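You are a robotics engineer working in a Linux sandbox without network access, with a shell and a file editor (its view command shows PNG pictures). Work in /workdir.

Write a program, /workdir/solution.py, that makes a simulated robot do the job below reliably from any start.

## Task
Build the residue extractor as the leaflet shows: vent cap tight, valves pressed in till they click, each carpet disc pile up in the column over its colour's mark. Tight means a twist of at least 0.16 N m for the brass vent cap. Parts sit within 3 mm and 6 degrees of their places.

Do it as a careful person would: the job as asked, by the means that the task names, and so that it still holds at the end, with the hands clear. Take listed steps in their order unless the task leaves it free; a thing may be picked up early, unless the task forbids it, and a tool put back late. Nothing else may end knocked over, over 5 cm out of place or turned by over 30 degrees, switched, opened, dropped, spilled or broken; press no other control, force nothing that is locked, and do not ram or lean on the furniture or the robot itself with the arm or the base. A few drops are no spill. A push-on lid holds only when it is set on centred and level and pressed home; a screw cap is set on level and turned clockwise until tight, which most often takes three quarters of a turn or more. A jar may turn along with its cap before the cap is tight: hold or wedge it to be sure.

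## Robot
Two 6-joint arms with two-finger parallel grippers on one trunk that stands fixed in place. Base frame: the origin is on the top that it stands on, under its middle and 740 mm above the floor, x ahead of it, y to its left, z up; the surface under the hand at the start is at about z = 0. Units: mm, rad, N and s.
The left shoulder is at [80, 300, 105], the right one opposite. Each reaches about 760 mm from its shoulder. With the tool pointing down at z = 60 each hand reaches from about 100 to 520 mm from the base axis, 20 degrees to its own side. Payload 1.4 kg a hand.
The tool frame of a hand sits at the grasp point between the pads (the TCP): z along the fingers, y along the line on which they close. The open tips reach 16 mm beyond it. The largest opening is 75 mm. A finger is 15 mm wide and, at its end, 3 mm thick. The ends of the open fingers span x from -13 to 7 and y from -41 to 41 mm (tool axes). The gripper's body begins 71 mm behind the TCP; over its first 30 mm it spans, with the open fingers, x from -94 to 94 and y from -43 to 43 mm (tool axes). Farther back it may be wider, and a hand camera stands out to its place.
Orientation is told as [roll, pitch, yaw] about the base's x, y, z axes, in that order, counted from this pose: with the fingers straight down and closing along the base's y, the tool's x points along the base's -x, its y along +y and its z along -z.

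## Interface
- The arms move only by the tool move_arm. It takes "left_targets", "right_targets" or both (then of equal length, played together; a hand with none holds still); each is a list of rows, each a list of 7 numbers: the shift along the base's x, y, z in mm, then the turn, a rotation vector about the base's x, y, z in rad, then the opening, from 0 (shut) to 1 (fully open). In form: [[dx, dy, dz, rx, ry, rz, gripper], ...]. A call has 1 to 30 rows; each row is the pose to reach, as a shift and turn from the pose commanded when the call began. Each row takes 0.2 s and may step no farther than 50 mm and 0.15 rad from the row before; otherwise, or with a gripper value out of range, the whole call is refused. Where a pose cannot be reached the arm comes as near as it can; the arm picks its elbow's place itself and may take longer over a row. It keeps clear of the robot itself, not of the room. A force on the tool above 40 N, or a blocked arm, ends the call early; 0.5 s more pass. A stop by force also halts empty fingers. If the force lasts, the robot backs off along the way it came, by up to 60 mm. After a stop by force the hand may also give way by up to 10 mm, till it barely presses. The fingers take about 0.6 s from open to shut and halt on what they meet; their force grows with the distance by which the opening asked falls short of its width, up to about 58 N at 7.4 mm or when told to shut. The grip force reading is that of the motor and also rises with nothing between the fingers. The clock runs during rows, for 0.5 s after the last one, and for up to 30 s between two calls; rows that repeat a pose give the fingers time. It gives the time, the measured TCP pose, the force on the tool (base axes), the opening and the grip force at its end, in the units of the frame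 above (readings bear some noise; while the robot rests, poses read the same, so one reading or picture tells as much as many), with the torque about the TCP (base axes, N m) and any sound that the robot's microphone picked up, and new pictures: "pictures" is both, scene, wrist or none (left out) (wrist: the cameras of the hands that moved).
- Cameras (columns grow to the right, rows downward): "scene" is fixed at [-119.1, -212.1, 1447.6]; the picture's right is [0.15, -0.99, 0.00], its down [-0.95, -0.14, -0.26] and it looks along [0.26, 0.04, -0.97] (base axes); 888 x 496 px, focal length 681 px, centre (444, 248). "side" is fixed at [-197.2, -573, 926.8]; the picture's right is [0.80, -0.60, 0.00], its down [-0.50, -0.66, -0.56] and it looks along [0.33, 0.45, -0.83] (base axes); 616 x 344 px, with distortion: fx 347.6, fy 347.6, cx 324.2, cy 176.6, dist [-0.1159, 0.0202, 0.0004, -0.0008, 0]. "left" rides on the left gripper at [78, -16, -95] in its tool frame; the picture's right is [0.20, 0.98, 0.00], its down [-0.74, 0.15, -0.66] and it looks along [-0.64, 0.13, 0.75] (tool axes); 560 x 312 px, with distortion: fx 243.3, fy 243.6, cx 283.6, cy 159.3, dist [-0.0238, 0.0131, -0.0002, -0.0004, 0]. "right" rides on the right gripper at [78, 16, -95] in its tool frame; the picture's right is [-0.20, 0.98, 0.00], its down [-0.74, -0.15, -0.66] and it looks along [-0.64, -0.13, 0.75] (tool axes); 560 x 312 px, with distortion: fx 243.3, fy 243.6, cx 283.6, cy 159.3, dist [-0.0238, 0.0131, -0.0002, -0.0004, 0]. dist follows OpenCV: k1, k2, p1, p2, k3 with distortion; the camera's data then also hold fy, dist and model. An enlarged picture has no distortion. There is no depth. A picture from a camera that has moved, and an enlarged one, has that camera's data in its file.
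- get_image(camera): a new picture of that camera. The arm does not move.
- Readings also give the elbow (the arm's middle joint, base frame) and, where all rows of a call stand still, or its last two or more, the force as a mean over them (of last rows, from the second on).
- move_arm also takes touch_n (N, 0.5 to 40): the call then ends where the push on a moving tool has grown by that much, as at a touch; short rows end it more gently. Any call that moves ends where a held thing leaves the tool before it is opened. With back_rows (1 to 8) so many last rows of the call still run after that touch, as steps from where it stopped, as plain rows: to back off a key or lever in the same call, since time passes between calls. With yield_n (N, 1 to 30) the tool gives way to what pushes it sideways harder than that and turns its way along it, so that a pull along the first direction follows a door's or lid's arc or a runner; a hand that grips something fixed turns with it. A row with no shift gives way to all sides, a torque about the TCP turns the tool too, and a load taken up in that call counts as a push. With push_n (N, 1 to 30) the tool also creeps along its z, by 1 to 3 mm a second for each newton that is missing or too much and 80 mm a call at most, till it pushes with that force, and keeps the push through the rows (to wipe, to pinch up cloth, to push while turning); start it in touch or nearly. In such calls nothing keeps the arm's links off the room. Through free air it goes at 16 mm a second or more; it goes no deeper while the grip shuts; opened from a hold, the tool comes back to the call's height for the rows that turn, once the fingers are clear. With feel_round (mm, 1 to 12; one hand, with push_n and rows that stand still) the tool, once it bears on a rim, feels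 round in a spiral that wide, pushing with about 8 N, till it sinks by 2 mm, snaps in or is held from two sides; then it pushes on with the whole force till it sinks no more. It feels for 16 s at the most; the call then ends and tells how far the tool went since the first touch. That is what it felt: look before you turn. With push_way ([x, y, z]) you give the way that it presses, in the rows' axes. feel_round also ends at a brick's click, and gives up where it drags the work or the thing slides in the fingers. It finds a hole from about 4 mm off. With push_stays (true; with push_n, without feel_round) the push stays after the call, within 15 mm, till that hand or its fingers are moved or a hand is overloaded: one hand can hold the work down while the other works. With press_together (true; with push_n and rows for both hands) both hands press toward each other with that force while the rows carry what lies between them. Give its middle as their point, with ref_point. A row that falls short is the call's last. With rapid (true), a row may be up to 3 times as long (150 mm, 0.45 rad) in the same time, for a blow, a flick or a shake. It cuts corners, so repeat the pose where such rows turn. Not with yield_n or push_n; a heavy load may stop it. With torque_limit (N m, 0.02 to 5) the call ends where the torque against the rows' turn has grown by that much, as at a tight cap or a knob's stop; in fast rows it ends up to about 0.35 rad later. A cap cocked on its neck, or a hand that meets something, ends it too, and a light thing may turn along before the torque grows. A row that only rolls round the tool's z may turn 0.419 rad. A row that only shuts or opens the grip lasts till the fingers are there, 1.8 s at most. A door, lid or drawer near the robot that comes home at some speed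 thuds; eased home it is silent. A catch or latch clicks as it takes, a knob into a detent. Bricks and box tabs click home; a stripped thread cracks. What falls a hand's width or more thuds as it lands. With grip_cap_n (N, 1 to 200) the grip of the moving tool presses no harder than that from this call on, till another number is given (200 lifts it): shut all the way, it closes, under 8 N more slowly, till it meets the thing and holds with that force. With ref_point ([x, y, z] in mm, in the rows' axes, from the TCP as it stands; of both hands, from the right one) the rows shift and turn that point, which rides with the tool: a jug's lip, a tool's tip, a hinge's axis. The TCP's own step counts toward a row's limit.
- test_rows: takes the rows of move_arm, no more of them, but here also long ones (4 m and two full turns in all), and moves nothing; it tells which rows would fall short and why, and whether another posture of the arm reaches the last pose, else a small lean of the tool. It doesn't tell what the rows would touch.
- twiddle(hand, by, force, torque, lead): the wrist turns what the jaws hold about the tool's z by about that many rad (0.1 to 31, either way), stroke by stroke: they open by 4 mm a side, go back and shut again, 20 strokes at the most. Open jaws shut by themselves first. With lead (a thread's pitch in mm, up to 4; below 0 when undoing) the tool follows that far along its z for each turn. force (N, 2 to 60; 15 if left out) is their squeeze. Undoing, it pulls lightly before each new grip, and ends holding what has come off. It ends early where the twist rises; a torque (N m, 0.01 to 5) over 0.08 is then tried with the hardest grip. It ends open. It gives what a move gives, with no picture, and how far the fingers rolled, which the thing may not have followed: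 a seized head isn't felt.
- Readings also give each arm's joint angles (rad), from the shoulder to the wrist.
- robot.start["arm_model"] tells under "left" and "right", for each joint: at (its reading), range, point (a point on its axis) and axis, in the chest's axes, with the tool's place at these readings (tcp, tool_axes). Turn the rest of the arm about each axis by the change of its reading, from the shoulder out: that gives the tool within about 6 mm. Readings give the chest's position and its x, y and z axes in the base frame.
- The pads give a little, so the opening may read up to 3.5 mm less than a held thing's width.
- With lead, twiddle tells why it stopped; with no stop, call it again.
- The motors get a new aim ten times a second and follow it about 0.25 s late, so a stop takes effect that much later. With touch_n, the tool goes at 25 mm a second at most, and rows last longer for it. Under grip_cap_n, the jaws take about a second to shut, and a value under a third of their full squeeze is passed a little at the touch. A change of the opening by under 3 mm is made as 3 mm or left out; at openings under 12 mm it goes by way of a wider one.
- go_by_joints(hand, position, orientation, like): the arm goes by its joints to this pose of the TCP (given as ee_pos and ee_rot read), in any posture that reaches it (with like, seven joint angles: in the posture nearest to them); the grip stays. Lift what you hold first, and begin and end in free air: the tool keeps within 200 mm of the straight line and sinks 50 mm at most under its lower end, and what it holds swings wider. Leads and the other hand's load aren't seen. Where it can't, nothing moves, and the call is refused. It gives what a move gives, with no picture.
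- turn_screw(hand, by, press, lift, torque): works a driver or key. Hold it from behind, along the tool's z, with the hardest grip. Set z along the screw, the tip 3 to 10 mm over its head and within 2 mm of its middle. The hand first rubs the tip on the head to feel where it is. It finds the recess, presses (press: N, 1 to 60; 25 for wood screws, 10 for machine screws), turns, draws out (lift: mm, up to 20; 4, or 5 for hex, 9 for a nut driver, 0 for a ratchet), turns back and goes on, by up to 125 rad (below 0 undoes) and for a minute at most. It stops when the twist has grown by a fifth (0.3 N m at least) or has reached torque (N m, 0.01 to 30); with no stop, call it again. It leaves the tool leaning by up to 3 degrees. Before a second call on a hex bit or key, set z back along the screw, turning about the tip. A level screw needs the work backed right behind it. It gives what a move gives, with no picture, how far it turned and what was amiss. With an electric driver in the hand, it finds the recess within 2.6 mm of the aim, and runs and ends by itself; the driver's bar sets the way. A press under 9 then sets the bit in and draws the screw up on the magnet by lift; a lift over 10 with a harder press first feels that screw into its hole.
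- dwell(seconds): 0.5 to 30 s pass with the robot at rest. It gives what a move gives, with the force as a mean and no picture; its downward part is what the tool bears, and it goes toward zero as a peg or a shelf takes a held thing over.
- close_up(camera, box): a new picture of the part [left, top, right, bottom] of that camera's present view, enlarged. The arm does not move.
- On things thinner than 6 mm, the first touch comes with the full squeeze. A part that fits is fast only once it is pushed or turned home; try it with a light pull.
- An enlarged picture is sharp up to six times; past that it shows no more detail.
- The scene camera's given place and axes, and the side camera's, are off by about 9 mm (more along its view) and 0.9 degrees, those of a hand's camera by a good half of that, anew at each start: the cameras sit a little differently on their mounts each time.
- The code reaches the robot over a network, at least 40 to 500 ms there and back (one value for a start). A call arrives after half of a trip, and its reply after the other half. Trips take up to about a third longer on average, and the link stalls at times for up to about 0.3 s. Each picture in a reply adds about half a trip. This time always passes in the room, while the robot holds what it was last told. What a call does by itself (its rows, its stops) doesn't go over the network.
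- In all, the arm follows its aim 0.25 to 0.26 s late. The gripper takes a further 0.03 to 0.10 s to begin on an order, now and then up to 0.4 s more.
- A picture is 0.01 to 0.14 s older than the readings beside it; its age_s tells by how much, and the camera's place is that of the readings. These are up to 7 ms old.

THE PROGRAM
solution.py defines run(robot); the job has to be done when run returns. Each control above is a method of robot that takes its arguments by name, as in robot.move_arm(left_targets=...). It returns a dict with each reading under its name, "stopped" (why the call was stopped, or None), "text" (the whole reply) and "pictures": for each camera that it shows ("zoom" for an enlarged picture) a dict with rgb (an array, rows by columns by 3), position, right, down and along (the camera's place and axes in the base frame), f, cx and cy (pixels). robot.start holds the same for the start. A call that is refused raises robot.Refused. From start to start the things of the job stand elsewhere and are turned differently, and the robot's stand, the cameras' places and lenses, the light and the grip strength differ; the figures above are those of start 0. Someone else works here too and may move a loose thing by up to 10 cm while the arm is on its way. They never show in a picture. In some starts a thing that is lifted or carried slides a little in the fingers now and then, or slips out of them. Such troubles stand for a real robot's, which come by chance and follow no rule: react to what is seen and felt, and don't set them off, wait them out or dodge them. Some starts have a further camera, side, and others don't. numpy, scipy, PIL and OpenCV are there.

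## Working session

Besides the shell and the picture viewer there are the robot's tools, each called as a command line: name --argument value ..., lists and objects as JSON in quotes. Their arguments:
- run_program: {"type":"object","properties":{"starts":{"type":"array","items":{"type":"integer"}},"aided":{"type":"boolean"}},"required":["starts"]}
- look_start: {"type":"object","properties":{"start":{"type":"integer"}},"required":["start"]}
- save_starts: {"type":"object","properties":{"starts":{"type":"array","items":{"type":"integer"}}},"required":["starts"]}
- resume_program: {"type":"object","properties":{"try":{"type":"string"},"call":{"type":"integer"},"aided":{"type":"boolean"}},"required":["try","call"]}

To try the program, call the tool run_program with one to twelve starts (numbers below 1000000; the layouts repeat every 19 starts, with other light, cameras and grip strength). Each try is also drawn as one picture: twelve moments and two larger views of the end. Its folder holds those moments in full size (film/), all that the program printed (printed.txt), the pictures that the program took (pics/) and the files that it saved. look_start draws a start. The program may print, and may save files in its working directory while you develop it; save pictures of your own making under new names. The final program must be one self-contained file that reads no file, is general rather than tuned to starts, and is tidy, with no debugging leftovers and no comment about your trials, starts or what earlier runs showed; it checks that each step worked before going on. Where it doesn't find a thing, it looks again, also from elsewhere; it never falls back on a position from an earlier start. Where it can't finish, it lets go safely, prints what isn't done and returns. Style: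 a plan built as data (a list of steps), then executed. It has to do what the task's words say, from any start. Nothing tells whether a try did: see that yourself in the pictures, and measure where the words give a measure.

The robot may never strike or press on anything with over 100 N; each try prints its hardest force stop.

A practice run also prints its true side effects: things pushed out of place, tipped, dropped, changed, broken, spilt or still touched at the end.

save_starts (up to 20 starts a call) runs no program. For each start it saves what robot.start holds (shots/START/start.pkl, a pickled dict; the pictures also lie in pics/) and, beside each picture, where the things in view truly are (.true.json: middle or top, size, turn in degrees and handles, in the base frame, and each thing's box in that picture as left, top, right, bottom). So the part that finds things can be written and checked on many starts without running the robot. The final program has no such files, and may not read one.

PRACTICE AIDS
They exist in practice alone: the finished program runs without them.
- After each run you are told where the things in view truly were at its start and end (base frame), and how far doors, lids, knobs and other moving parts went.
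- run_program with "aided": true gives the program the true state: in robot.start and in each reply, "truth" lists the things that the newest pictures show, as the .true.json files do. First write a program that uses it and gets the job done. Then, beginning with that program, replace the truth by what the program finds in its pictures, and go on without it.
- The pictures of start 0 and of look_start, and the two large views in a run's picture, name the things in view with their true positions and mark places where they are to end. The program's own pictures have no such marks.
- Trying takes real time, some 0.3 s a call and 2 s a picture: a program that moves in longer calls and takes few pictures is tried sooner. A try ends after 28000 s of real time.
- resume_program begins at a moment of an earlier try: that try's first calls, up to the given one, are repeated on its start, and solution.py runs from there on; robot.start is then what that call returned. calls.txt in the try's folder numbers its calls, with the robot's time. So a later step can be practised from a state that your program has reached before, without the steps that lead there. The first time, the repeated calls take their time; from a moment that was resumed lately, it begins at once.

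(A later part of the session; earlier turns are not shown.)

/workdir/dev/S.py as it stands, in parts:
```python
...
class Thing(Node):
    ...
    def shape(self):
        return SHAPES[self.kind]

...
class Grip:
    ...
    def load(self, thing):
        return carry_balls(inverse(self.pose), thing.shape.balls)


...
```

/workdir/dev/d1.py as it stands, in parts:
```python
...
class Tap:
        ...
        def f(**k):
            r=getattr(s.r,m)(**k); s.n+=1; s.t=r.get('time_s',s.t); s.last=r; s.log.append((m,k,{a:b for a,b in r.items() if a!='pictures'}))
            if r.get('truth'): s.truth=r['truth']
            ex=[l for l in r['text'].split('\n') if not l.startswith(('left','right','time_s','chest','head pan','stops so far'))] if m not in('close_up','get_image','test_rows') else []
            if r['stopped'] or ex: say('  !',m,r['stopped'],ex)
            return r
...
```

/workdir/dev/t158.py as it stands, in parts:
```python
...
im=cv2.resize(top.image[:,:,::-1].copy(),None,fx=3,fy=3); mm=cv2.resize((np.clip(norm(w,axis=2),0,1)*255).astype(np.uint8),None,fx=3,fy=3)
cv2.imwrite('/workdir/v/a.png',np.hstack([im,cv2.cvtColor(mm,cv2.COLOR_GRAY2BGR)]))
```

View /workdir/runs/035_start340/film.png

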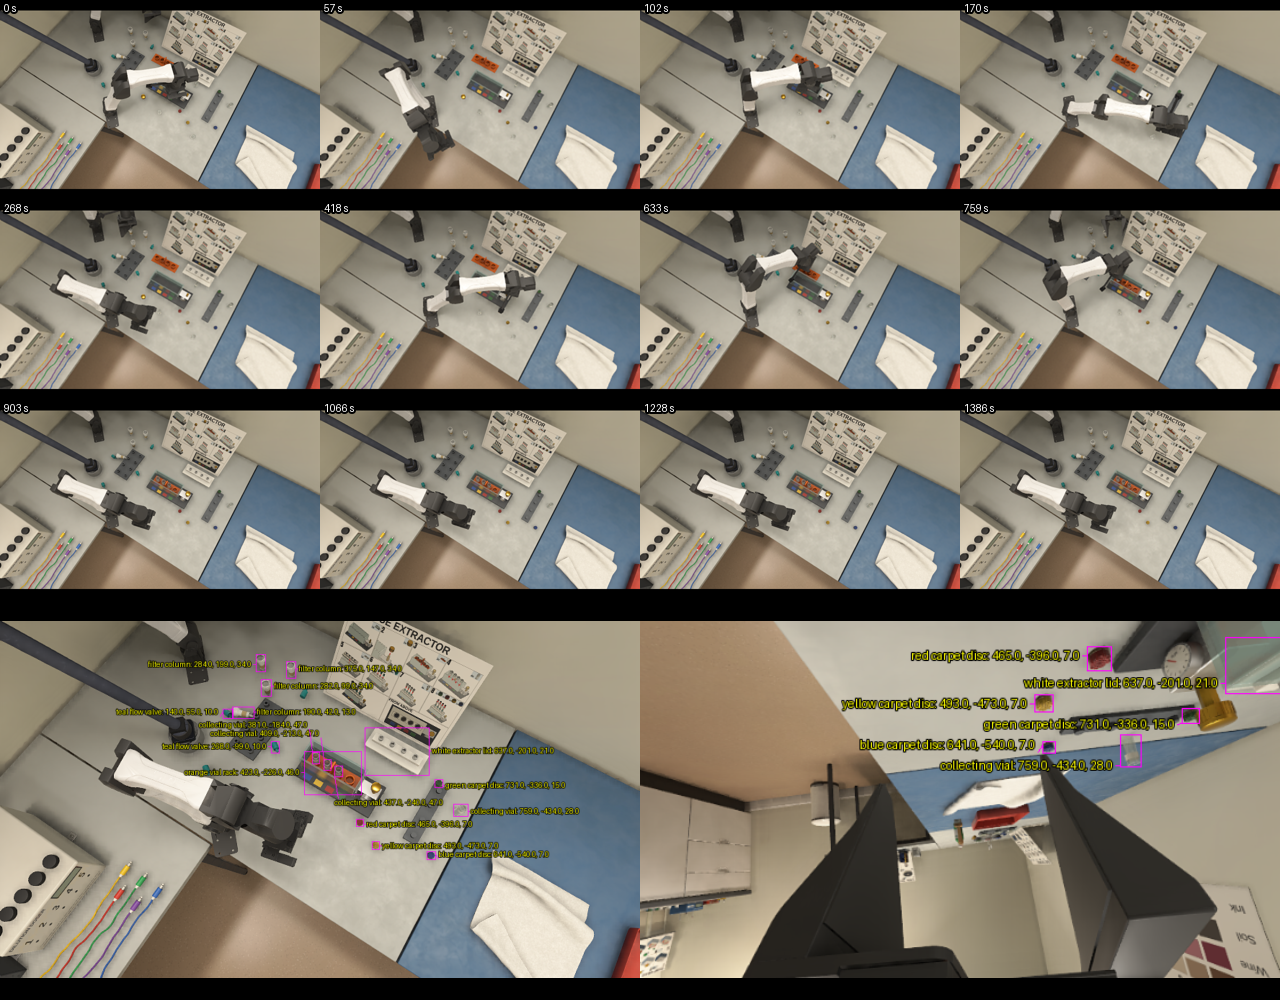

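```bash
cd /workdir; cat dev/t153.py | head -60; python - <<'E'
import os,re
for s in range(335,347):
    d=f'runs/035_start{s}/pics'
    fs=sorted((int(f.split('_')[0]),f) for f in os.listdir(d) if f.endswith('.png'))
    print(s,[f for _,f in fs[-8:]])
E
```

```text
from d1 import *
import sys
run=sys.argv[1]; P=np.array([float(x) for x in sys.argv[2].split(',')]); ims=[]
for f in sorted(glob.glob(rundir(run)+'/snap/*.pkl')):
    n=int(f[-8:-4])
    if not int(sys.argv[3])<=n<=int(sys.argv[4]): continue
    try: c,v=snap(run,n)
    except Exception as e: continue
    px,d=v.project(P[None]); s=v.scale(P)
    if v.inside(px,20)[0] and d[0]>50 and s>float(sys.argv[5]):
        M=np.array([[4/s,0,160-px[0,0]*4/s],[0,4/s,140-px[0,1]*4/s]]); im=cv2.warpAffine(np.ascontiguousarray(v.image[:,:,::-1]),M,(320,280),flags=cv2.INTER_CUBIC)
        ims.append(label(im,f'{n} {v.name} {s:.1f}'))
print(len(ims)); sheet(ims[:20],5)
335 ['2093_left.png', '2094_left.png', '2095_zoom.png', '2096_zoom.png', '2097_zoom.png', '2098_zoom.png', '2104_right.png', '2105_zoom.png']
336 ['1765_zoom.png', '1766_zoom.png', '1773_zoom.png', '1774_zoom.png', '1776_zoom.png', '1777_zoom.png', '1780_zoom.png', '1781_zoom.png']
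337 ['1609_zoom.png', '1610_zoom.png', '1617_zoom.png', '1618_zoom.png', '1620_zoom.png', '1621_zoom.png', '1624_zoom.png', '1625_zoom.png']
338 ['1151_zoom.png', '1152_zoom.png', '1154_zoom.png', '1155_zoom.png', '1157_zoom.png', '1158_zoom.png', '1161_zoom.png', '1162_zoom.png']
339 ['1624_zoom.png', '1625_zoom.png', '1629_zoom.png', '1630_zoom.png', '1632_zoom.png', '1633_zoom.png', '1636_zoom.png', '1637_zoom.png']
340 ['1160_zoom.png', '1161_zoom.png', '1162_zoom.png', '1163_zoom.png', '1164_zoom.png', '1167_right.png', '1170_right.png', '1171_zoom.png']
341 ['1320_zoom.png', '1321_zoom.png', '1324_zoom.png', '1325_zoom.png', '1327_zoom.png', '1328_zoom.png', '1332_zoom.png', '1333_zoom.png']
342 ['1722_zoom.png', '1723_zoom.png', '1726_zoom.png', '1727_zoom.png', '1729_zoom.png', '1730_zoom.png', '1733_zoom.png', '1734_zoom.png']
343 ['2887_zoom.png', '2888_zoom.png', '2892_zoom.png', '2893_zoom.png', '2895_zoom.png', '2896_zoom.png', '2899_zoom.png', '2900_zoom.png']
344 ['1864_zoom.png', '1865_zoom.png', '1868_zoom.png', '1869_zoom.png', '1871_zoom.png', '1872_zoom.png', '1875_zoom.png', '1876_zoom.png']
345 ['2504_zoom.png', '2505_zoom.png', '2507_zoom.png', '2508_zoom.png', '2510_zoom.png', '2511_zoom.png', '2515_zoom.png', '2516_zoom.png']
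346 ['1638_zoom.png', '1639_zoom.png', '1642_zoom.png', '1643_zoom.png', '1645_zoom.png', '1646_zoom.png', '1649_zoom.png', '1650_zoom.png']
```

```bash
cd /workdir; cat src/p14_plan.py
```

```text
# ------------------------------------------------------------------- the job

MOST_TROUBLES, MOST_TRIES, MOST_SECONDS = 30, 12, 4000
SETBACKS = (Trouble, ValueError, IndexError, ArithmeticError, cv2.error)


@dataclass(frozen=True)
class Step:
    """A skill of the fitter, to be used on a seat till it is filled or, for fastening, fast."""
    title: str
    skill: object
    seat: Seat

    def is_done(self, fitter):
        return self.seat in (fitter.filled if self.skill is Fitter.install else fitter.fastened)


def make_plan(marks):
    """The leaflet's steps in their order, for the colours that are marked at the stations."""
    cap = Seat("cap", None, STUB, 9, (5, 13))
    rack = Seat("rack", None, (0, 0, TANK_RIM), TANK_RIM - DECK + 1, (70, 74.5))
    vials = [Seat("vial", rack, (x, 0, RACK_RIM), 15, (19, 24)) for x in STATIONS]
    lid = Seat("lid", None, (0, 0, TANK_RIM), LID_LIP + 1, (5, 10))
    valves = [Seat("valve", lid, (x, 0, PORT_TOP), VALVE_SPIGOT, (1.5, 13), snaps=True) for x in STATIONS]
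    columns = [Seat("column", valve, (0, 0, VALVE_TOP), 13, (11.5, 16.5)) for valve in valves]
    discs = [Seat("disc", column, (0, 0, CUP_RIM), 3.5, (7.4, 11), pile=mark) for column, mark in zip(columns, marks)]
    plan = [Step("set the vent cap on", Fitter.install, cap), Step("screw the vent cap tight", Fitter.screw_tight, cap),
            Step("put the rack into the tank", Fitter.install, rack)]
    plan += [Step(f"put vial {n} into the rack", Fitter.install, vial) for n, vial in enumerate(vials, 1)]
    plan += [Step("put the lid on", Fitter.install, lid)]
    for n, valve in enumerate(valves, 1):
        plan += [Step(f"set valve {n} into its port", Fitter.install, valve),
                 Step(f"press valve {n} in till it clicks", Fitter.press_home, valve)]
    plan += [Step(f"put column {n} into its valve", Fitter.install, column) for n, column in enumerate(columns, 1)]
    return plan + [Step(f"put the {disc.pile} disc into its column", Fitter.install, disc) for disc in discs]


class Job:
    """Works through the plan, and after any trouble tidies up, looks again and goes on."""

    def __init__(self, robot):
        self.cell = Cell(robot)
        self.scout = Scout(self.cell)
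        self.fitter = Fitter(self.scout)
        self.plan, self.tries, self.troubles, self.untidy = [], {}, 0, 0

    def open_steps(self):
        return [step for step in self.plan if not step.is_done(self.fitter)]

    def advance(self):
        """Does the next thing that is due, and tells whether there is any sense in going on."""
        if self.untidy:
            self.fitter.porter.recover(self.untidy - 1)
            self.untidy = 0
        if not self.plan:
            self.scout.survey()
            self.plan = make_plan(self.scout.read_marks())
        self.fitter.audit()
        if self.scout.unsettled:
            self.scout.complete()
        step = next(iter(self.open_steps()), None)
        self.tries[step] = self.tries.get(step, 0) + 1
        if step is None or self.tries[step] > MOST_TRIES:
            return False
        step.skill(self.fitter, step.seat)
        return True

    def work(self):
        while self.troubles < MOST_TROUBLES and self.cell.clock < MOST_SECONDS:
            try:
                if not self.advance():
                    break
            except SETBACKS as trouble:
                print("Trouble:", trouble)
                self.troubles, self.untidy = self.troubles + 1, self.untidy + 1

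    def finish(self):
        """Empties the hands, parks the arms and says what is left undone."""
        for failures in range(5):
            with suppress(*SETBACKS):
                self.fitter.porter.recover(failures)
                break
        left = [step.title for step in self.open_steps()] if self.plan else ["the whole job"]
        print("Not done: " + "; ".join(left) if left else "The extractor is built.")


def run(robot):
    job = Job(robot)
    try:
        job.work()
    finally:
        job.finish()
```

```bash
cd /workdir/dev; cat > t160.py <<'E'
import os,json,cv2,numpy as np,sys
def cam(p):
    j=json.load(open(p)); return j
rows=[]
for s in map(int,sys.argv[2:]):
    d=f'/workdir/runs/{sys.argv[1]}_start{s}/pics'
    fs=sorted((int(f.split('_')[0]),f) for f in os.listdir(d) if f.endswith('zoom.png'))[-8:]
    ims=[]
    for _,f in fs:
        im=cv2.imread(f'{d}/{f}'); h,w=im.shape[:2]
        k=240/w; im=cv2.resize(im,(240,int(h*k)),interpolation=cv2.INTER_AREA)
        c=np.zeros((170,240,3),np.uint8); hh=min(170,im.shape[0]); o=(im.shape[0]-hh)//2; c[:hh]=im[o:o+hh]
        cv2.putText(c,f'{s} {f[:-9]}',(2,12),0,0.45,(0,255,255),1); ims.append(c)
    rows.append(np.hstack(ims))
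cv2.imwrite('/workdir/v/a.png',np.vstack(rows))
E
python t160.py 035 335 336 337 338 339 341; cp ../v/a.png ../v/b.png; python t160.py 035 342 343 344 345 346; cat ../runs/035_start337/pics/1625_zoom.json
```

```text
{"position": [348.5, -77.8, 339.8], "right": [0.4176, -0.441, 0.7944], "down": [-0.8226, 0.1878, 0.5368], "along": [-0.3859, -0.8777, -0.2844], "f": 1347.1, "cx": 294.9, "cy": 484.9, "age_s": 0.038}
```

View /workdir/v/b.png

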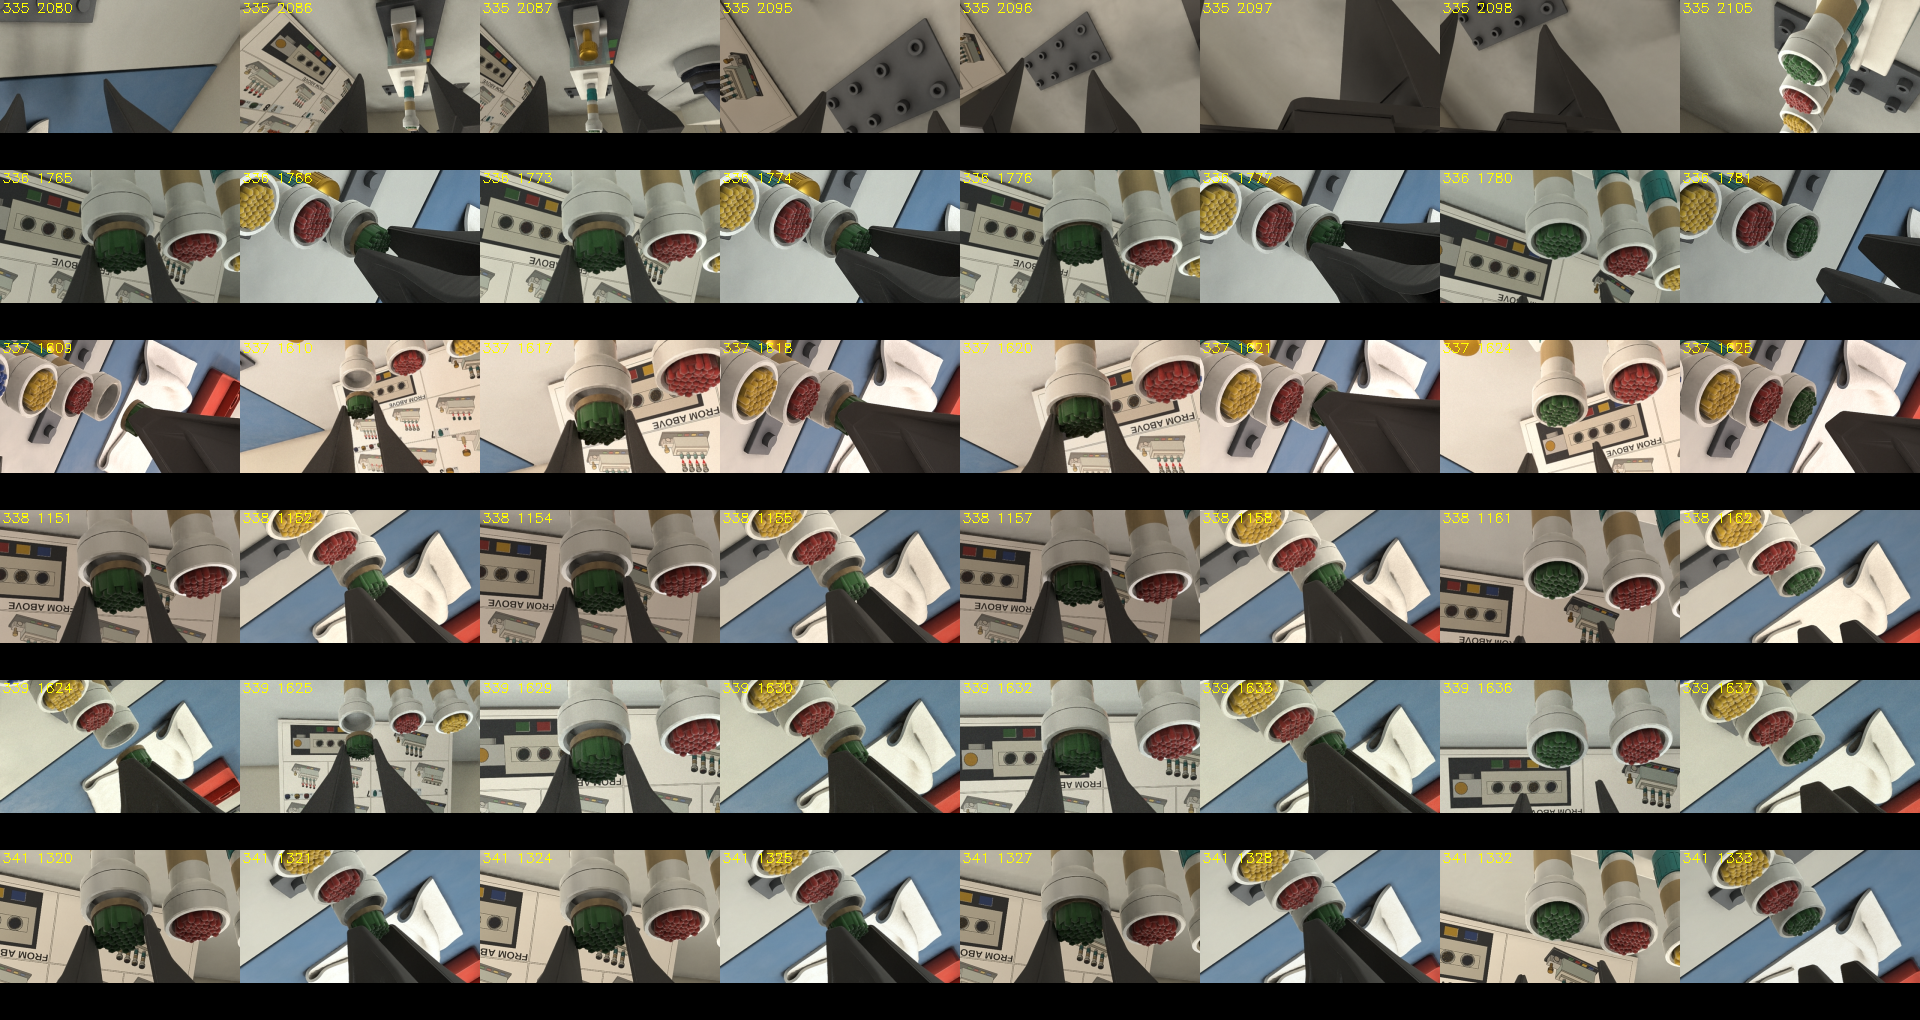

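View /workdir/v/a.png

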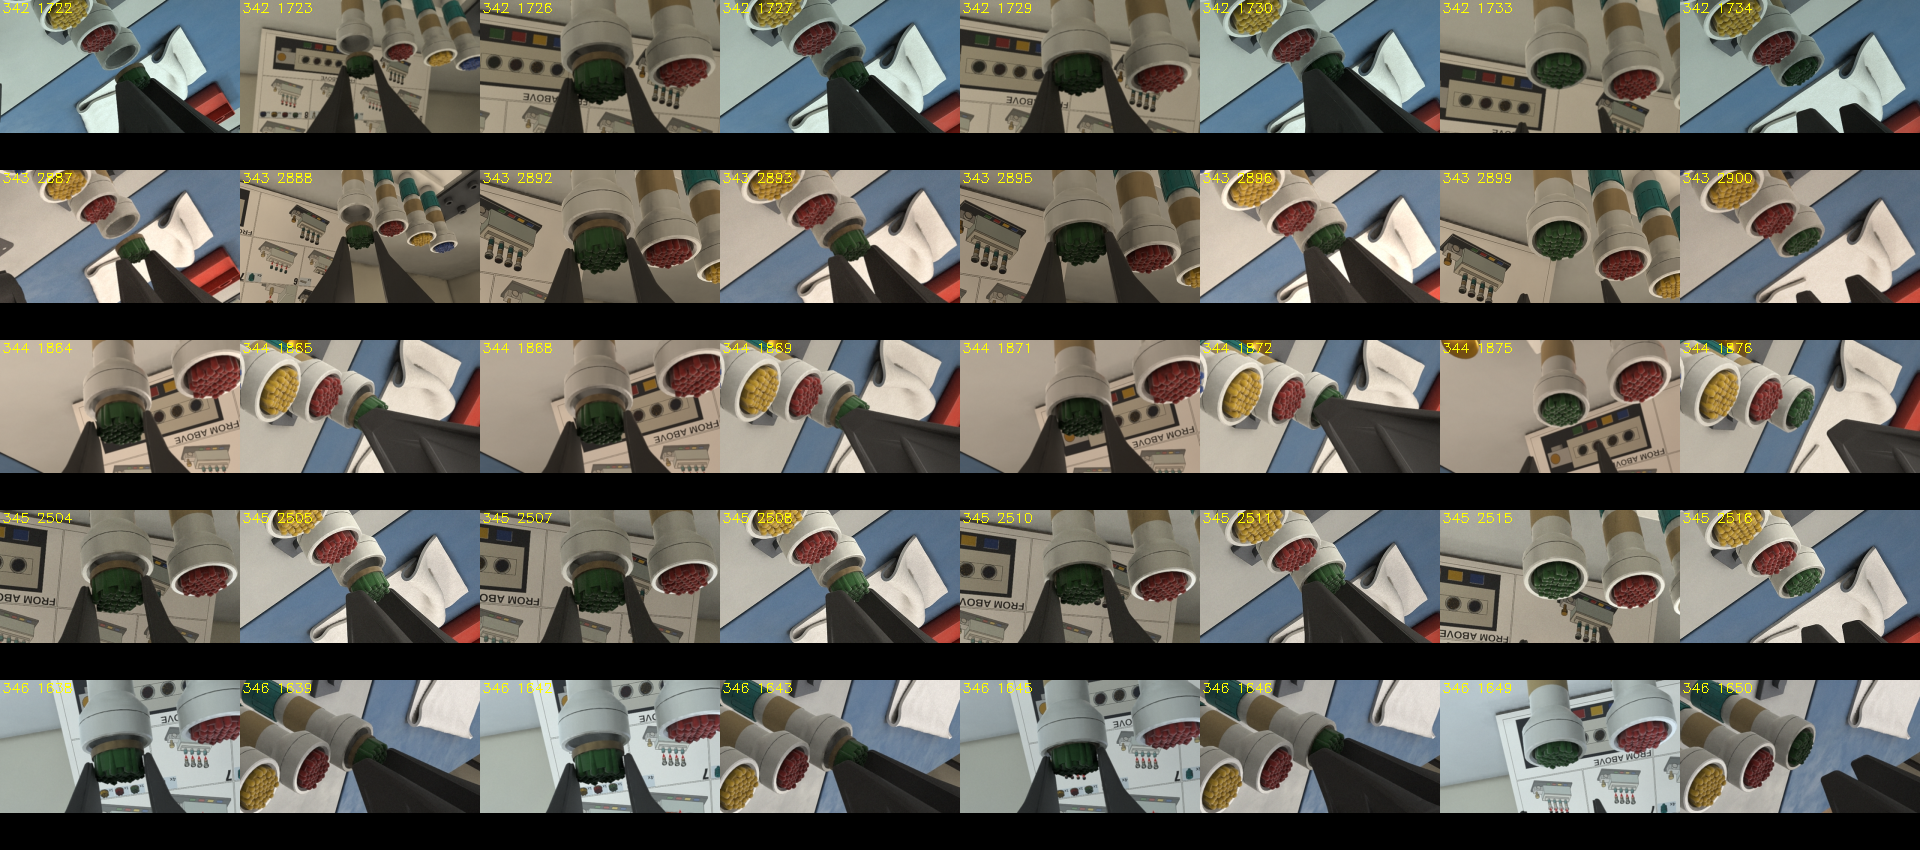

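```bash
cd /workdir/dev; cat > t161.py <<'E'
import os,json,cv2,numpy as np,sys
Y={335:0,336:1,337:-250,338:-50,339:-149,341:-50,342:-49,343:1,344:-249,345:-51,346:-251}
rows=[]
for s,y in Y.items():
    d=f'/workdir/runs/035_start{s}/pics'; P=np.array([291,y,197.])
    fs=sorted((int(f.split('_')[0]),f) for f in os.listdir(d) if f.endswith('zoom.png'))[::-1]
    ims=[]
    for n,f in fs:
        j=json.load(open(f'{d}/{f[:-4]}.json')); q=P-np.array(j['position']); z=q@np.array(j['along'])
        if z<40 or z>300 or j['position'][2]<215: continue
        u=j['cx']+j['f']*(q@np.array(j['right']))/z; v=j['cy']+j['f']*(q@np.array(j['down']))/z
        im=cv2.imread(f'{d}/{f}'); h,w=im.shape[:2]; sc=j['f']/z
        if not(4*sc<u<w-4*sc and 4*sc<v<h-4*sc): continue
        k=2.5/sc; c=cv2.warpAffine(im,np.array([[k,0,80-u*k],[0,k,80-v*k]]),(160,160),flags=cv2.INTER_AREA)
        cv2.putText(c,f'{s} {n}',(2,12),0,0.45,(0,255,255),1); ims.append(c)
        if len(ims)==2: break
    ims+=[np.zeros((160,160,3),np.uint8)]*(2-len(ims)); rows.append(np.vstack(ims))
cv2.imwrite('/workdir/v/a.png',np.hstack(rows))
E
python t161.py; grep -n "def screw_tight" -A62 ../src/p13_fit.py
```

```text
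371:    def screw_tight(self, seat):
372-        """Turns the cap stroke by stroke, till two strokes in a row end at the wanted twist."""
373-        cell, porter, cap = self.cell, self.porter, self.filled[seat]
374-        hand, grip, spins = self.best_stroke(cap)
375-        start = frame(cap.pose[:3, 3]) @ spins[0]
376-        stance = Stance(0.0, start @ grip.pose, start, 25.0, grip.width + 14)
377-        porter.reach(hand, cap, grip, stance)
378-        stops = []
379-        while stops[-2:] != [True, True]:
380-            if len(stops) * len(spins) > 26 * MOST_STROKES:
381-                raise Trouble("the cap does not get tight")
382-            porter.pinch(hand, cap, grip, CAP_SQUEEZE)
383-            path = solve_joints(hand.side, frame(cap.pose[:3, 3]) @ spins @ grip.pose)
384-            stops.append(self.stroke(hand, path))
385-            hand.set_fingers(stance.opening)
386-            cell.filter.loosen(cap.slot, [0.1, 0.1, 1.0, 0.01, 0.01, 0])
387-            hand.glide(path[np.argmin(norm(path - hand.joints, axis=1))::-1])
388-            self.look_at([hand.name], seat, cap, 25)
389-            porter.centre_on(hand, cap, grip, start)
390-        porter.withdraw(hand, stance.rise)
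391-        if not self.verify(seat, cap, [hand.name], (9.3, 13)):
392-            if cap not in cell.things or not self.sits(seat, cap, seat.depths):
393-                self.vacate(seat)
394-            raise Trouble("the cap is not screwed down")
395-        self.fastened.add(seat)
396-
397-    @staticmethod
398-    def stroke(hand, path):
399-        """One clockwise stroke under a light push; tells whether the twist has ended it."""
400-        try:
401-            hand.glide(path[1:], hold=2, free=False, force=-3 * UP, torque_limit=CAP_TWIST)
402-        except Trouble as trouble:
403-            if "torque grew" not in str(trouble):
404-                raise
405-            hand.take_aim()
406-            return True
407-        return False
```

View /workdir/v/a.png

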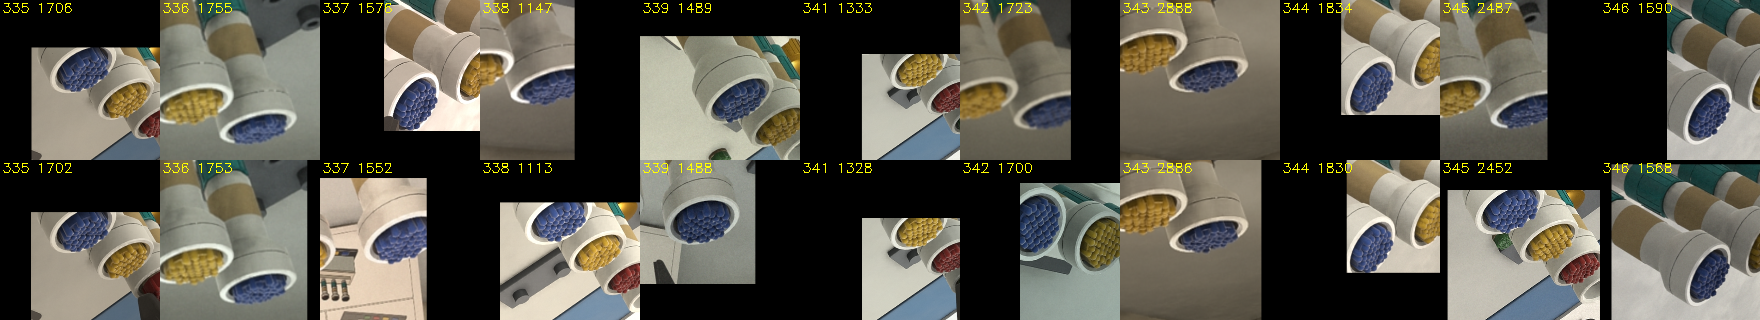

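```bash
cd /workdir/dev; sed -e 's/^Y=.*/Y={341:-50}/' -e 's/4\*sc/22*sc/g' -e 's/==2: break/==6: break/' -e 's/(2-len(ims)); rows.append(np.vstack(ims))/(6-len(ims)); rows.append(np.hstack(ims))/' t161.py > t162.py; python t162.py; grep -n "CAP_TWIST" ../src/*.py | head -3; awk '{print $1,$2,$4}' ../runs/035_start340/calls.txt | awk '{ if ($3!=p){ if(p!="") printf "%s@%s(%ss)x%d ", p,a,t,c; p=$3;c=0;a=$1;t=$2} c++ } END{print ""}' | tr ' ' '\n' | awk -F'[@(]' '$2>640 && $2<800' | tr '\n' ' '
```

```text
../src/p13_fit.py:5:CAP_TWIST, CAP_SQUEEZE, MOST_STROKES = 0.26, 38, 20
../src/p13_fit.py:401:            hand.glide(path[1:], hold=2, free=False, force=-3 * UP, torque_limit=CAP_TWIST)
go_by_joints@641(896.5s)x3 move_arm@644(902.5s)x1 get_image@645(902.6s)x1 close_up@646(903.1s)x14 go_by_joints@660(913.4s)x1 move_arm@661(918.2s)x1 get_image@662(918.3s)x1 go_by_joints@663(919.4s)x1 move_arm@664(922.4s)x1 get_image@665(922.5s)x1 close_up@666(922.8s)x1 test_rows@667(925.6s)x9 go_by_joints@676(929.0s)x1 move_arm@677(932.6s)x1 get_image@678(932.7s)x1 close_up@679(932.9s)x2 get_image@681(933.6s)x1 close_up@682(933.8s)x1 go_by_joints@683(935.2s)x3 move_arm@686(941.4s)x1 get_image@687(941.5s)x1 close_up@688(942.1s)x14 go_by_joints@702(951.9s)x1 move_arm@703(956.8s)x1 get_image@704(956.9s)x1 go_by_joints@705(957.9s)x1 move_arm@706(960.9s)x1 get_image@707(961.0s)x1 close_up@708(961.4s)x1 test_rows@709(964.4s)x9 go_by_joints@718(968.0s)x1 move_arm@719(974.6s)x1 get_image@720(974.7s)x1 close_up@721(974.9s)x2 get_image@723(975.5s)x1 close_up@724(975.7s)x1 go_by_joints@725(977.0s)x3 move_arm@728(983.3s)x1 get_image@729(983.5s)x1 close_up@730(984.2s)x14 go_by_joints@744(994.7s)x1 move_arm@745(999.5s)x1 get_image@746(999.7s)x1 go_by_joints@747(1000.7s)x1 move_arm@748(1003.7s)x1 get_image@749(1003.8s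)x1 close_up@750(1004.1s)x1 test_rows@751(1007.3s)x8 go_by_joints@759(1010.7s)x1 move_arm@760(1017.1s)x1 get_image@761(1017.2s)x1 close_up@762(1017.4s)x2 get_image@764(1018.0s)x1 close_up@765(1018.2s)x1 go_by_joints@766(1019.3s)x3 move_arm@769(1025.7s)x1 get_image@770(1025.8s)x1 close_up@771(1026.4s)x14 go_by_joints@785(1036.6s)x1 move_arm@786(1041.5s)x1 get_image@787(1041.6s)x1 go_by_joints@788(1042.7s)x1 move_arm@789(1045.7s)x1 get_image@790(1045.8s)x1 close_up@791(1046.0s)x1 test_rows@792(1049.0s)x8 
```

View /workdir/v/a.png

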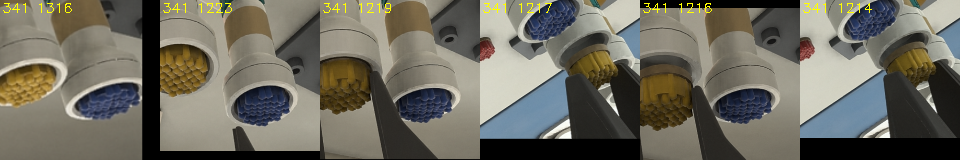

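```bash
cd /workdir; cat src/p11_carry.py
```

```text
# ------------------------------------------------------ planning grips and carries

@dataclass(frozen=True)
class Hold:
    """A place on an upright axis of a part where the pads can bear, and how the tool may lean there.

    With a corner (mm), the pads bear that far off their middle, toward their lower edge.
    """
    width: float
    span: tuple
    heights: tuple
    leans: object
    depths: tuple = (12.5, 9.0)
    spins: tuple = (0,)
    aside: float = 0.0
    cost: float = 0.0
    corner: float = 0.0


HOLDS = {
    "cap": [Hold(27.4, (0, 15), (10,), range(-144, 150, 8)), Hold(27.4, (0, 15), (5,), range(112, 250, 8))],
    "vial": [Hold(22, (0, 56), (50, 45), range(-136, 140, 8)),
             Hold(22, (0, 56), (30, 12), range(-136, 140, 16), (9.0,), cost=1.0)],
    "valve": [Hold(19, (11, 34), (27, 23), range(-136, 140, 8)),
              Hold(19, (11, 34), (31, 15), range(-136, 140, 16), (9.0,), cost=1.5)],
    "column": [Hold(28.8, (54.6, CUP_RIM), (60.5,), range(-136, 140, 8)),
               Hold(19, (19, 47), (38, 26), range(-136, 140, 16), (9.0,), cost=1.5)],
    "disc": [Hold(19.5, (0, 13), (10, 7), range(-144, 150, 8), (13.5, 11.5)),
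             Hold(19.5, (0, 13), (10,), (-52, -44, 44, 52), (13.5,), cost=0.3),
             Hold(19.5, (0, 13), (11.5,), range(-52, 54, 8), (14.5,), cost=3.0, corner=5.0),
             Hold(20.9, (0, 13), (4.5, 2.5), range(112, 250, 8), (13.5, 11.5))],
    "rack": [Hold(5.6, (30, 61.7), (53,), range(-32, 48, 8), (9.0,), spins=(90,)),
             Hold(26.8, (30, 61.7), (53,), range(-32, 48, 8), (9.0,), cost=0.6)],
    "lid": [Hold(27.6, (LID_PLATE, LID_RIDGE), (22.5, 24.5), range(-32, 48, 8), (12.5, 10.5)),
            Hold(15.6, (LID_RIDGE, PORT_TOP), (36.5,), range(-56, 60, 8), (12.5,),
                 (45, 90, 135, 225, 270, 315), 20, 2.0)],
}
STEADY_TILTS = {"valve": (90,), "column": (82,), "vial": (0, 90), "disc": (0, 90), "cap": (0, 90)}
TRIP_COST, MOST_TRIPS, LIFT = 1.5, 3, 30.0
SKEWS = (0.25, -0.25, 0.48, -0.48)


@dataclass
class Grip:
    """The tool's pose in the frame of the part that it holds, and the point between the pads."""
    pose: np.ndarray
    width: float
    point: tuple = (0, 0, 0)
    cost: float = 0.0

    @property
    def lean(self):
        return angle_between(self.pose[:3, 2], -UP)

    @property
    def lever(self):
        """How far the wrist is from the part's axis."""
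        return norm(carry(self.pose, np.negative(LINKS[5]) - LINKS[3])[:2])

    @property
    def tips(self):
        """How far the shut fingers, where they lie close to the part's axis, stay above its foot."""
        balls = carry_balls(self.pose, finger_balls(round(self.width)))
        return lowest_point(balls[np.argsort(norm(balls[:, :2], axis=1))[:24]])

    def askew(self, angle):
        """The tool's pose with the pads at an angle to the part's axis; the part turns as they shut."""
        return nudged(self.pose, np.array([0, 0, 0, angle, 0, 0]), np.array(self.point)) if angle else self.pose

    def load(self, thing):
        return carry_balls(inverse(self.pose), thing.shape.balls)


def pad_contact(tool, hold):
    """The length of the held axis that lies on the pads, allowing for a miss."""
    x, _, z = carry(inverse(tool), np.outer(np.arange(*hold.span, 0.5), UP) + [hold.aside, 0, 0]).T
    return min(0.5 * np.sum((z + dz < FINGER_TIP) & (z + dz > -8) & (x + dx < FINGER_FRONT)
                            & (x + dx > np.maximum(finger_back(z + dz), -13)))
               for dx, dz in ((1.2, 0), (-1.2, 0), (0, 1.2)))


@lru_cache(maxsize=None)
def grips_of(kind):
    grips, solids = [], SHAPES[kind].solids
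    for hold in HOLDS[kind]:
        for height, spin, lean, depth in itertools.product(hold.heights, hold.spins, hold.leans, hold.depths):
            point = (hold.aside, 0, height)
            pad = (max(-3, (FINGER_FRONT + finger_back(depth)) / 2) + hold.corner * np.sign(lean), 0, depth)
            tool = (frame(point) @ turn(2, math.radians(spin)) @ turn(1, -math.radians(lean))
                    @ frame(axes=FINGERS_DOWN) @ inverse(frame(pad)))
            body = np.vstack([finger_balls(round(hold.width + 8)), palm_balls(1), palm_balls(-1)])
            contact = pad_contact(tool, hold)
            if contact >= (1 if hold.corner else 3.5) and solids.clearance(carry_balls(tool, body)) > 1:
                grips.append(Grip(tool, hold.width, point, hold.cost + 0.08 * max(0, 12 - contact)))
    return grips


def equivalents(kind, pose):
    """The poses in which a part fills the same place; of a lying one, some have their y level."""
    if kind not in RESTING_TILTS:
        return pose @ np.array([turn(2, 0), turn(2, np.pi)])
    if abs(pose[2, 2]) < 0.97:
        pose = pose @ turn(2, math.atan2(pose[2, 1], pose[2, 0]))
    spins = range(0, 360, 15) if abs(pose[2, 2]) > 0.5 else (0, 15, 165, 180, 195, 345)
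    return pose @ np.array([turn(2, math.radians(spin)) for spin in spins])


def turned_like(kind, pose, model):
    """Among the poses that fill the same place as a part's, the one turned most like a model."""
    if kind in RESTING_TILTS:
        return frame(pose[:3, 3], swing(model[:3, 2], pose[:3, 2]) @ model[:3, :3])
    return pose if pose[:3, 0] @ model[:3, 0] > 0 else pose @ turn(2, np.pi)


@dataclass
class Stance:
    """The tool at a part, the height from which it comes down, and the fingers' opening."""
    cost: float = math.inf
    tool: np.ndarray = None
    part: np.ndarray = None
    rise: float = 0.0
    opening: float = 0.0

    @property
    def above(self):
        return shifted(self.tool, UP * self.rise)

    @property
    def over_table(self):
        return lowest_point(carry_balls(self.tool, finger_balls(round(self.opening))))

    def raised(self, space, load=None):
        return replace(self, rise=space.headroom(self.tool, self.opening, load, self.rise))


class Berth:
    """The ways in which one arm can hold a part at a place, and come straight up off it.

    The place is a list of poses, any of which will do at its price. The cost
    of a grip is a lower bound until its stance has been worked out. Fine work wants a bent elbow.
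    """

    def __init__(self, space, grips, poses, prices=0.0, rise=LIFT, gaps=(8.0, 4.0), push=0.0, skew=0.0, fine=False):
        self.space, self.grips, self.poses, self.rise, self.push = space, grips, poses, rise, push
        self.gaps = np.add(gaps, 10 * abs(skew))
        self.tools = poses @ np.array([grip.askew(skew) for grip in grips])[:, None]
        joints, above = (solve_joints(space.side, shifted(self.tools, UP * height)) for height in (0, rise))
        self.rough = np.maximum(posture_cost(space.hand, joints), posture_cost(space.hand, above))
        self.rough += prices + space.hand.wariness(self.tools) + 12 * fine * np.fmax(0, 1.05 - joints[..., 2])
        fingers = finger_balls(round(grips[-1].width + 2 * gaps[-1])) + [0, 0, 0, 0.8]
        balls = np.vstack([fingers[:20], fingers[fingers[:, 0] < -70], palm_balls(space.side) + [0, 0, 0, 2]])
        lowest = (self.tools[..., 2, :3] @ balls[:, :3].T - balls[:, 3]).min(-1) + self.tools[..., 2, 3]
        self.rough[(lowest < 0) | (np.abs(above - joints).max(-1) > 1.0)] = math.inf
        self.costs, self.stances, self.tolls = self.rough.min(1), {}, np.zeros(self.rough.shape)

    def stance(self, index):
        if index not in self.stances:
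            best = Stance()
            for pose in np.argsort(self.rough[index])[:40]:
                for rank, gap in enumerate(self.gaps):
                    cost = self.rough[index, pose] + 0.5 * rank
                    if cost < best.cost - 0.15:
                        stance = Stance(cost, self.tools[index, pose], self.poses[pose], self.rise,
                                        self.grips[index].width + 2 * gap)
                        stance.cost += 2.5 * self.is_cramped(stance) + 2.0 * self.is_screened(stance)
                        stance.cost += 3.0 * crowding(self.space, stance)
                        best = stance if stance.cost < best.cost else best
            self.stances[index], self.costs[index] = best, best.cost
        return self.stances[index]

    def is_screened(self, stance):
        """Whether something stands between the hovering hand's camera and the part."""
        eye = carry(stance.above, self.space.hand.camera.local[:3, 3])
        return self.space.solids.hide(carry(stance.tool, [(0, 0, 6.0)]), eye)[0]

    def is_cramped(self, stance):
        """Whether the aim for the downward push would lie beyond a stop or in the robot's body."""
        if not self.push:
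            return False
        joints = solve_joints(self.space.side, stance.tool)
        aim = joints + self.space.hand.bias(joints, -UP * self.push, carry(inverse(stance.tool), stance.part[:3, 3]))
        return joint_room(aim) < 0 or self.space.gaps(aim, stance.opening)[2] < 4

    def charge(self, tool, toll):
        """Lays a toll for a narrow way on the tool poses that are much like one; tells by how much its own rose."""
        unlike = norm(self.tools[..., :3, :3] - tool[:3, :3], axis=(-2, -1))
        raised = np.where((unlike < 0.35) & (self.tolls < toll), toll - np.minimum(self.tolls, 99), 0.0)
        self.rough, self.tolls = self.rough + raised, self.tolls + raised
        for index in np.flatnonzero(raised.any(1)):
            self.stances.pop(index, None)
            self.costs[index] = self.rough[index].min()
        return raised[unlike < 1e-6].max()


def crowding(space, stance, least=0.8):
    """From 0 with ample room around the way down to 1 or more with none; infinite if it is blocked.
    Close to the robot's body, whose outline is only roughly known, the robot has the last word."""
    path = solve_joints(space.side, np.array([shifted(stance.tool, UP * height)
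                                              for height in (0, *spaced([0], [stance.rise], 12)[:, 0])]))
    if joint_room(path).min() < 0 or stance.over_table < 2 * least - 0.9:
        return math.inf
    room, body = 9.0, math.inf
    for joints in path:
        things, floor, own, other, walls = space.gaps(joints, stance.opening, limit=16.0, floor=False)
        room, body = min(room, things, floor, other, walls), min(body, own)
        if room < least or body < -BODY_DOUBT:
            return math.inf
    tightness = max(1 - room / 9, (9 - body) / 14) ** 2
    return tightness + (space.hand.objection(path[::-1], stance.opening) if body < 16 else 0.0)


def free_spots(cell, kind, count=10, away=()):
    """Places on the bare table, among the known things, at which a part can be set down."""
    solids = Solids.join([STAND] + [thing.solids for thing in cell.things if not thing.held])
    spots = SPOTS[norm(SPOTS - [280, 0, 0], axis=1) < 560]
    room = np.min([solids.heights(spots + UP * z).max(0).min(0) for z in (4, 40)], axis=0) - SHAPES[kind].radius
    known = ConvexHull([thing.centre[:2] for thing in cell.things]).equations
    outside = np.maximum(0, (spots[:, :2] @ known[:, :2].T + known[:, 2]).max(1))
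    costs = np.abs(spots - [280, 0, 0]) @ [1 / 300, 1 / 250, 0] - np.minimum(room, 50) / 25 + outside / 40
    costs[(room < 10) | (outside > 90)] = math.inf
    for point in away:
        costs[norm(spots[:, :2] - point[:2], axis=1) < 90 + SHAPES[kind].radius] = math.inf
    found = []
    while len(found) < count and costs.min() < math.inf:
        found.append(spots[np.argmin(costs)])
        costs[norm(spots - found[-1], axis=1) < 70] = math.inf
    return found


def shelves(cell, kind, away=()):
    """Where a part can be left on the table: how it rests, and poses and prices for letting go."""
    found = []
    for spot, tilt in itertools.product(free_spots(cell, kind, away=away), STEADY_TILTS.get(kind, (0,))):
        leans, risk = (0, -5, 5, -10, 10) if tilt else (0,), 0.6 if tilt and kind in ("disc", "cap", "vial") else 0.0
        for yaw in np.arange(8 if tilt else 1 if kind in RESTING_TILTS else 4) * np.pi / 4:
            poses = [equivalents(kind, shifted(resting(kind, tilt + lean, yaw), spot)) for lean in leans]
            found.append((poses[0], np.vstack(poses), np.repeat(np.abs(leans) / 12 + risk, len(poses[0]))))
    return found


@dataclass
class Trip:
    """One hand's trip with a part, which ends at its goal or, short of that, on the table."""
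    hand: Hand
    thing: Thing
    grip: Grip
    take: Stance
    put: Stance
    final: bool


class Relay:
    """Finds how the hands get one of some like parts to a goal, if need be by way of the table.

    The goal makes berths of a space and the grips; without one, any free place will do.
    """

    def __init__(self, cell, things, goal=None, away=()):
        self.cell, self.things, self.goal, self.away = cell, things, goal, away
        self.kind, self.grips = things[0].kind, grips_of(things[0].kind)
        self.spaces = [self.space(hand, things if len(things) == 1 else ()) for hand in cell.hands]
        self.puts = [[goal(space, self.grips)] if goal else [] for space in self.spaces]
        self.sources, self.takes = [], [[], []]
        self.add_sources(0.0)

    def space(self, hand, without):
        return Space(self.cell, hand, without, postures=[self.cell.parking(self.cell.other(hand))])

    def add_sources(self, skew):
        for thing in self.things:
            price = math.inf if self.is_overhung(thing) else 4 * abs(skew)
            self.sources.insert(0, thing)
            for hand, takes in zip(self.cell.hands, self.takes):
                takes.insert(0, Berth(self.space(hand, [thing]), self.grips, equivalents(self.kind, thing.pose),
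                                      price, skew=skew))

    def is_overhung(self, thing):
        """Whether a part would brush against a standing column on its way up."""
        balls = np.vstack([carry_balls(shifted(thing.pose, UP * rise), thing.shape.balls) for rise in range(0, 61, 15)])
        return not thing.wobbly and any(other.solids.clearance(balls) < 5 for other in self.cell.things if other.wobbly)

    def first_trip(self):
        """Tries the direct ways, then those by the table, then, in a tight place, taking a slender part askew."""
        cost, trip = self.search() if self.goal else (math.inf, None)
        if cost > TRIP_COST + 3.5:
            for rests, poses, prices in shelves(self.cell, self.kind, self.away):
                for space, takes, puts in zip(self.spaces, self.takes, self.puts):
                    takes.append(Berth(space, self.grips, rests))
                    puts.append(Berth(space, self.grips, poses, prices, gaps=(6.0, 3.0)))
            cost, trip = self.search()
        rolls = self.kind in ("vial", "valve", "column") and not self.things[0].parent
        if rolls and (not trip or trip.take.cost > 2.2):
            for skew in SKEWS:
                self.add_sources(skew)
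            cost, trip = self.search()
        return trip

    def cheapest(self):
        """The cheapest legs by the costs known so far, each as hand, grip and two berths."""
        takes, puts = (np.array([[berth.costs for berth in row] for row in rows]) for rows in (self.takes, self.puts))
        sources, goals = len(self.sources), 1 if self.goal else puts.shape[1]
        reached = np.r_[np.zeros(sources), np.full(takes.shape[1] - sources, math.inf)]
        trail = []
        for _ in range(MOST_TRIPS if self.goal else 1):
            held = reached[:, None] + takes
            total = held.min(1, keepdims=True) + puts + [grip.cost + TRIP_COST for grip in self.grips]
            reached = np.r_[np.full(sources, math.inf), total.min((0, 2))[goals:]]
            trail.append((held, total))
        del trail[1 + int(np.argmin([total[:, :goals].min() for _, total in trail])):]
        place = int(np.argmin(trail[-1][1].min((0, 2))[:goals]))
        cost, legs = trail[-1][1][:, place].min(), []
        for held, total in reversed(trail) if cost < math.inf else ():
            hand, grip = np.unravel_index(np.argmin(total[:, place]), total[:, place].shape)
            origin = int(np.argmin(held[hand, :, grip]))
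            legs.insert(0, (hand, grip, self.takes[hand][origin], self.puts[hand][place]))
            place = origin - sources + goals
        return cost, legs

    def search(self):
        """The cost of the best relay, with the tolls for narrow ways through the air, and its first trip."""
        best, checked, detours = (math.inf, None), (math.inf, None), 0
        for _ in range(5000):
            bound, legs = self.cheapest() if self.puts[0] else (math.inf, [])
            cost = sum(TRIP_COST + self.grips[grip].cost + take.stance(grip).cost + put.stance(grip).cost
                       for _, grip, take, put in legs) if legs else math.inf
            best = min(best, (cost, legs), key=lambda item: item[0])
            if min(best[0], checked[0]) > bound + 0.3:
                continue
            if best[0] >= checked[0] or detours > 12:
                break
            side, index, take, put = best[1][0]
            trip = self.trip(side, index, take, put, bool(self.goal) and len(best[1]) == 1)
            checked = min(checked, (best[0] + self.levy(trip, take, put), trip), key=lambda item: item[0])
            best, detours = (math.inf, None), detours + 1
        return checked

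    def trip(self, side, index, take, put, final):
        thing, grip = self.sources[self.takes[side].index(take)], self.grips[index]
        stances = [berth.stance(index).raised(take.space, grip.load(thing)) for berth in (take, put)]
        return Trip(self.cell.hands[side], thing, grip, *stances, final)

    def levy(self, trip, take, put):
        """Charges the berths of a trip for the ways to them, and tells what that adds to its cost."""
        hand, load = trip.hand, trip.grip.load(trip.thing)
        start, end = (solve_joints(hand.side, stance.above) for stance in (trip.take, trip.put))
        there = TOLLS[self.space(hand, ()).route(hand.joints, start, max(hand.opening, trip.take.opening))[1]]
        on = TOLLS[take.space.route(start, end, trip.grip.width, load)[1]] if there < math.inf else 0.0
        return take.charge(trip.take.tool, there) + put.charge(trip.put.tool, on if on > there else 0.0)
```

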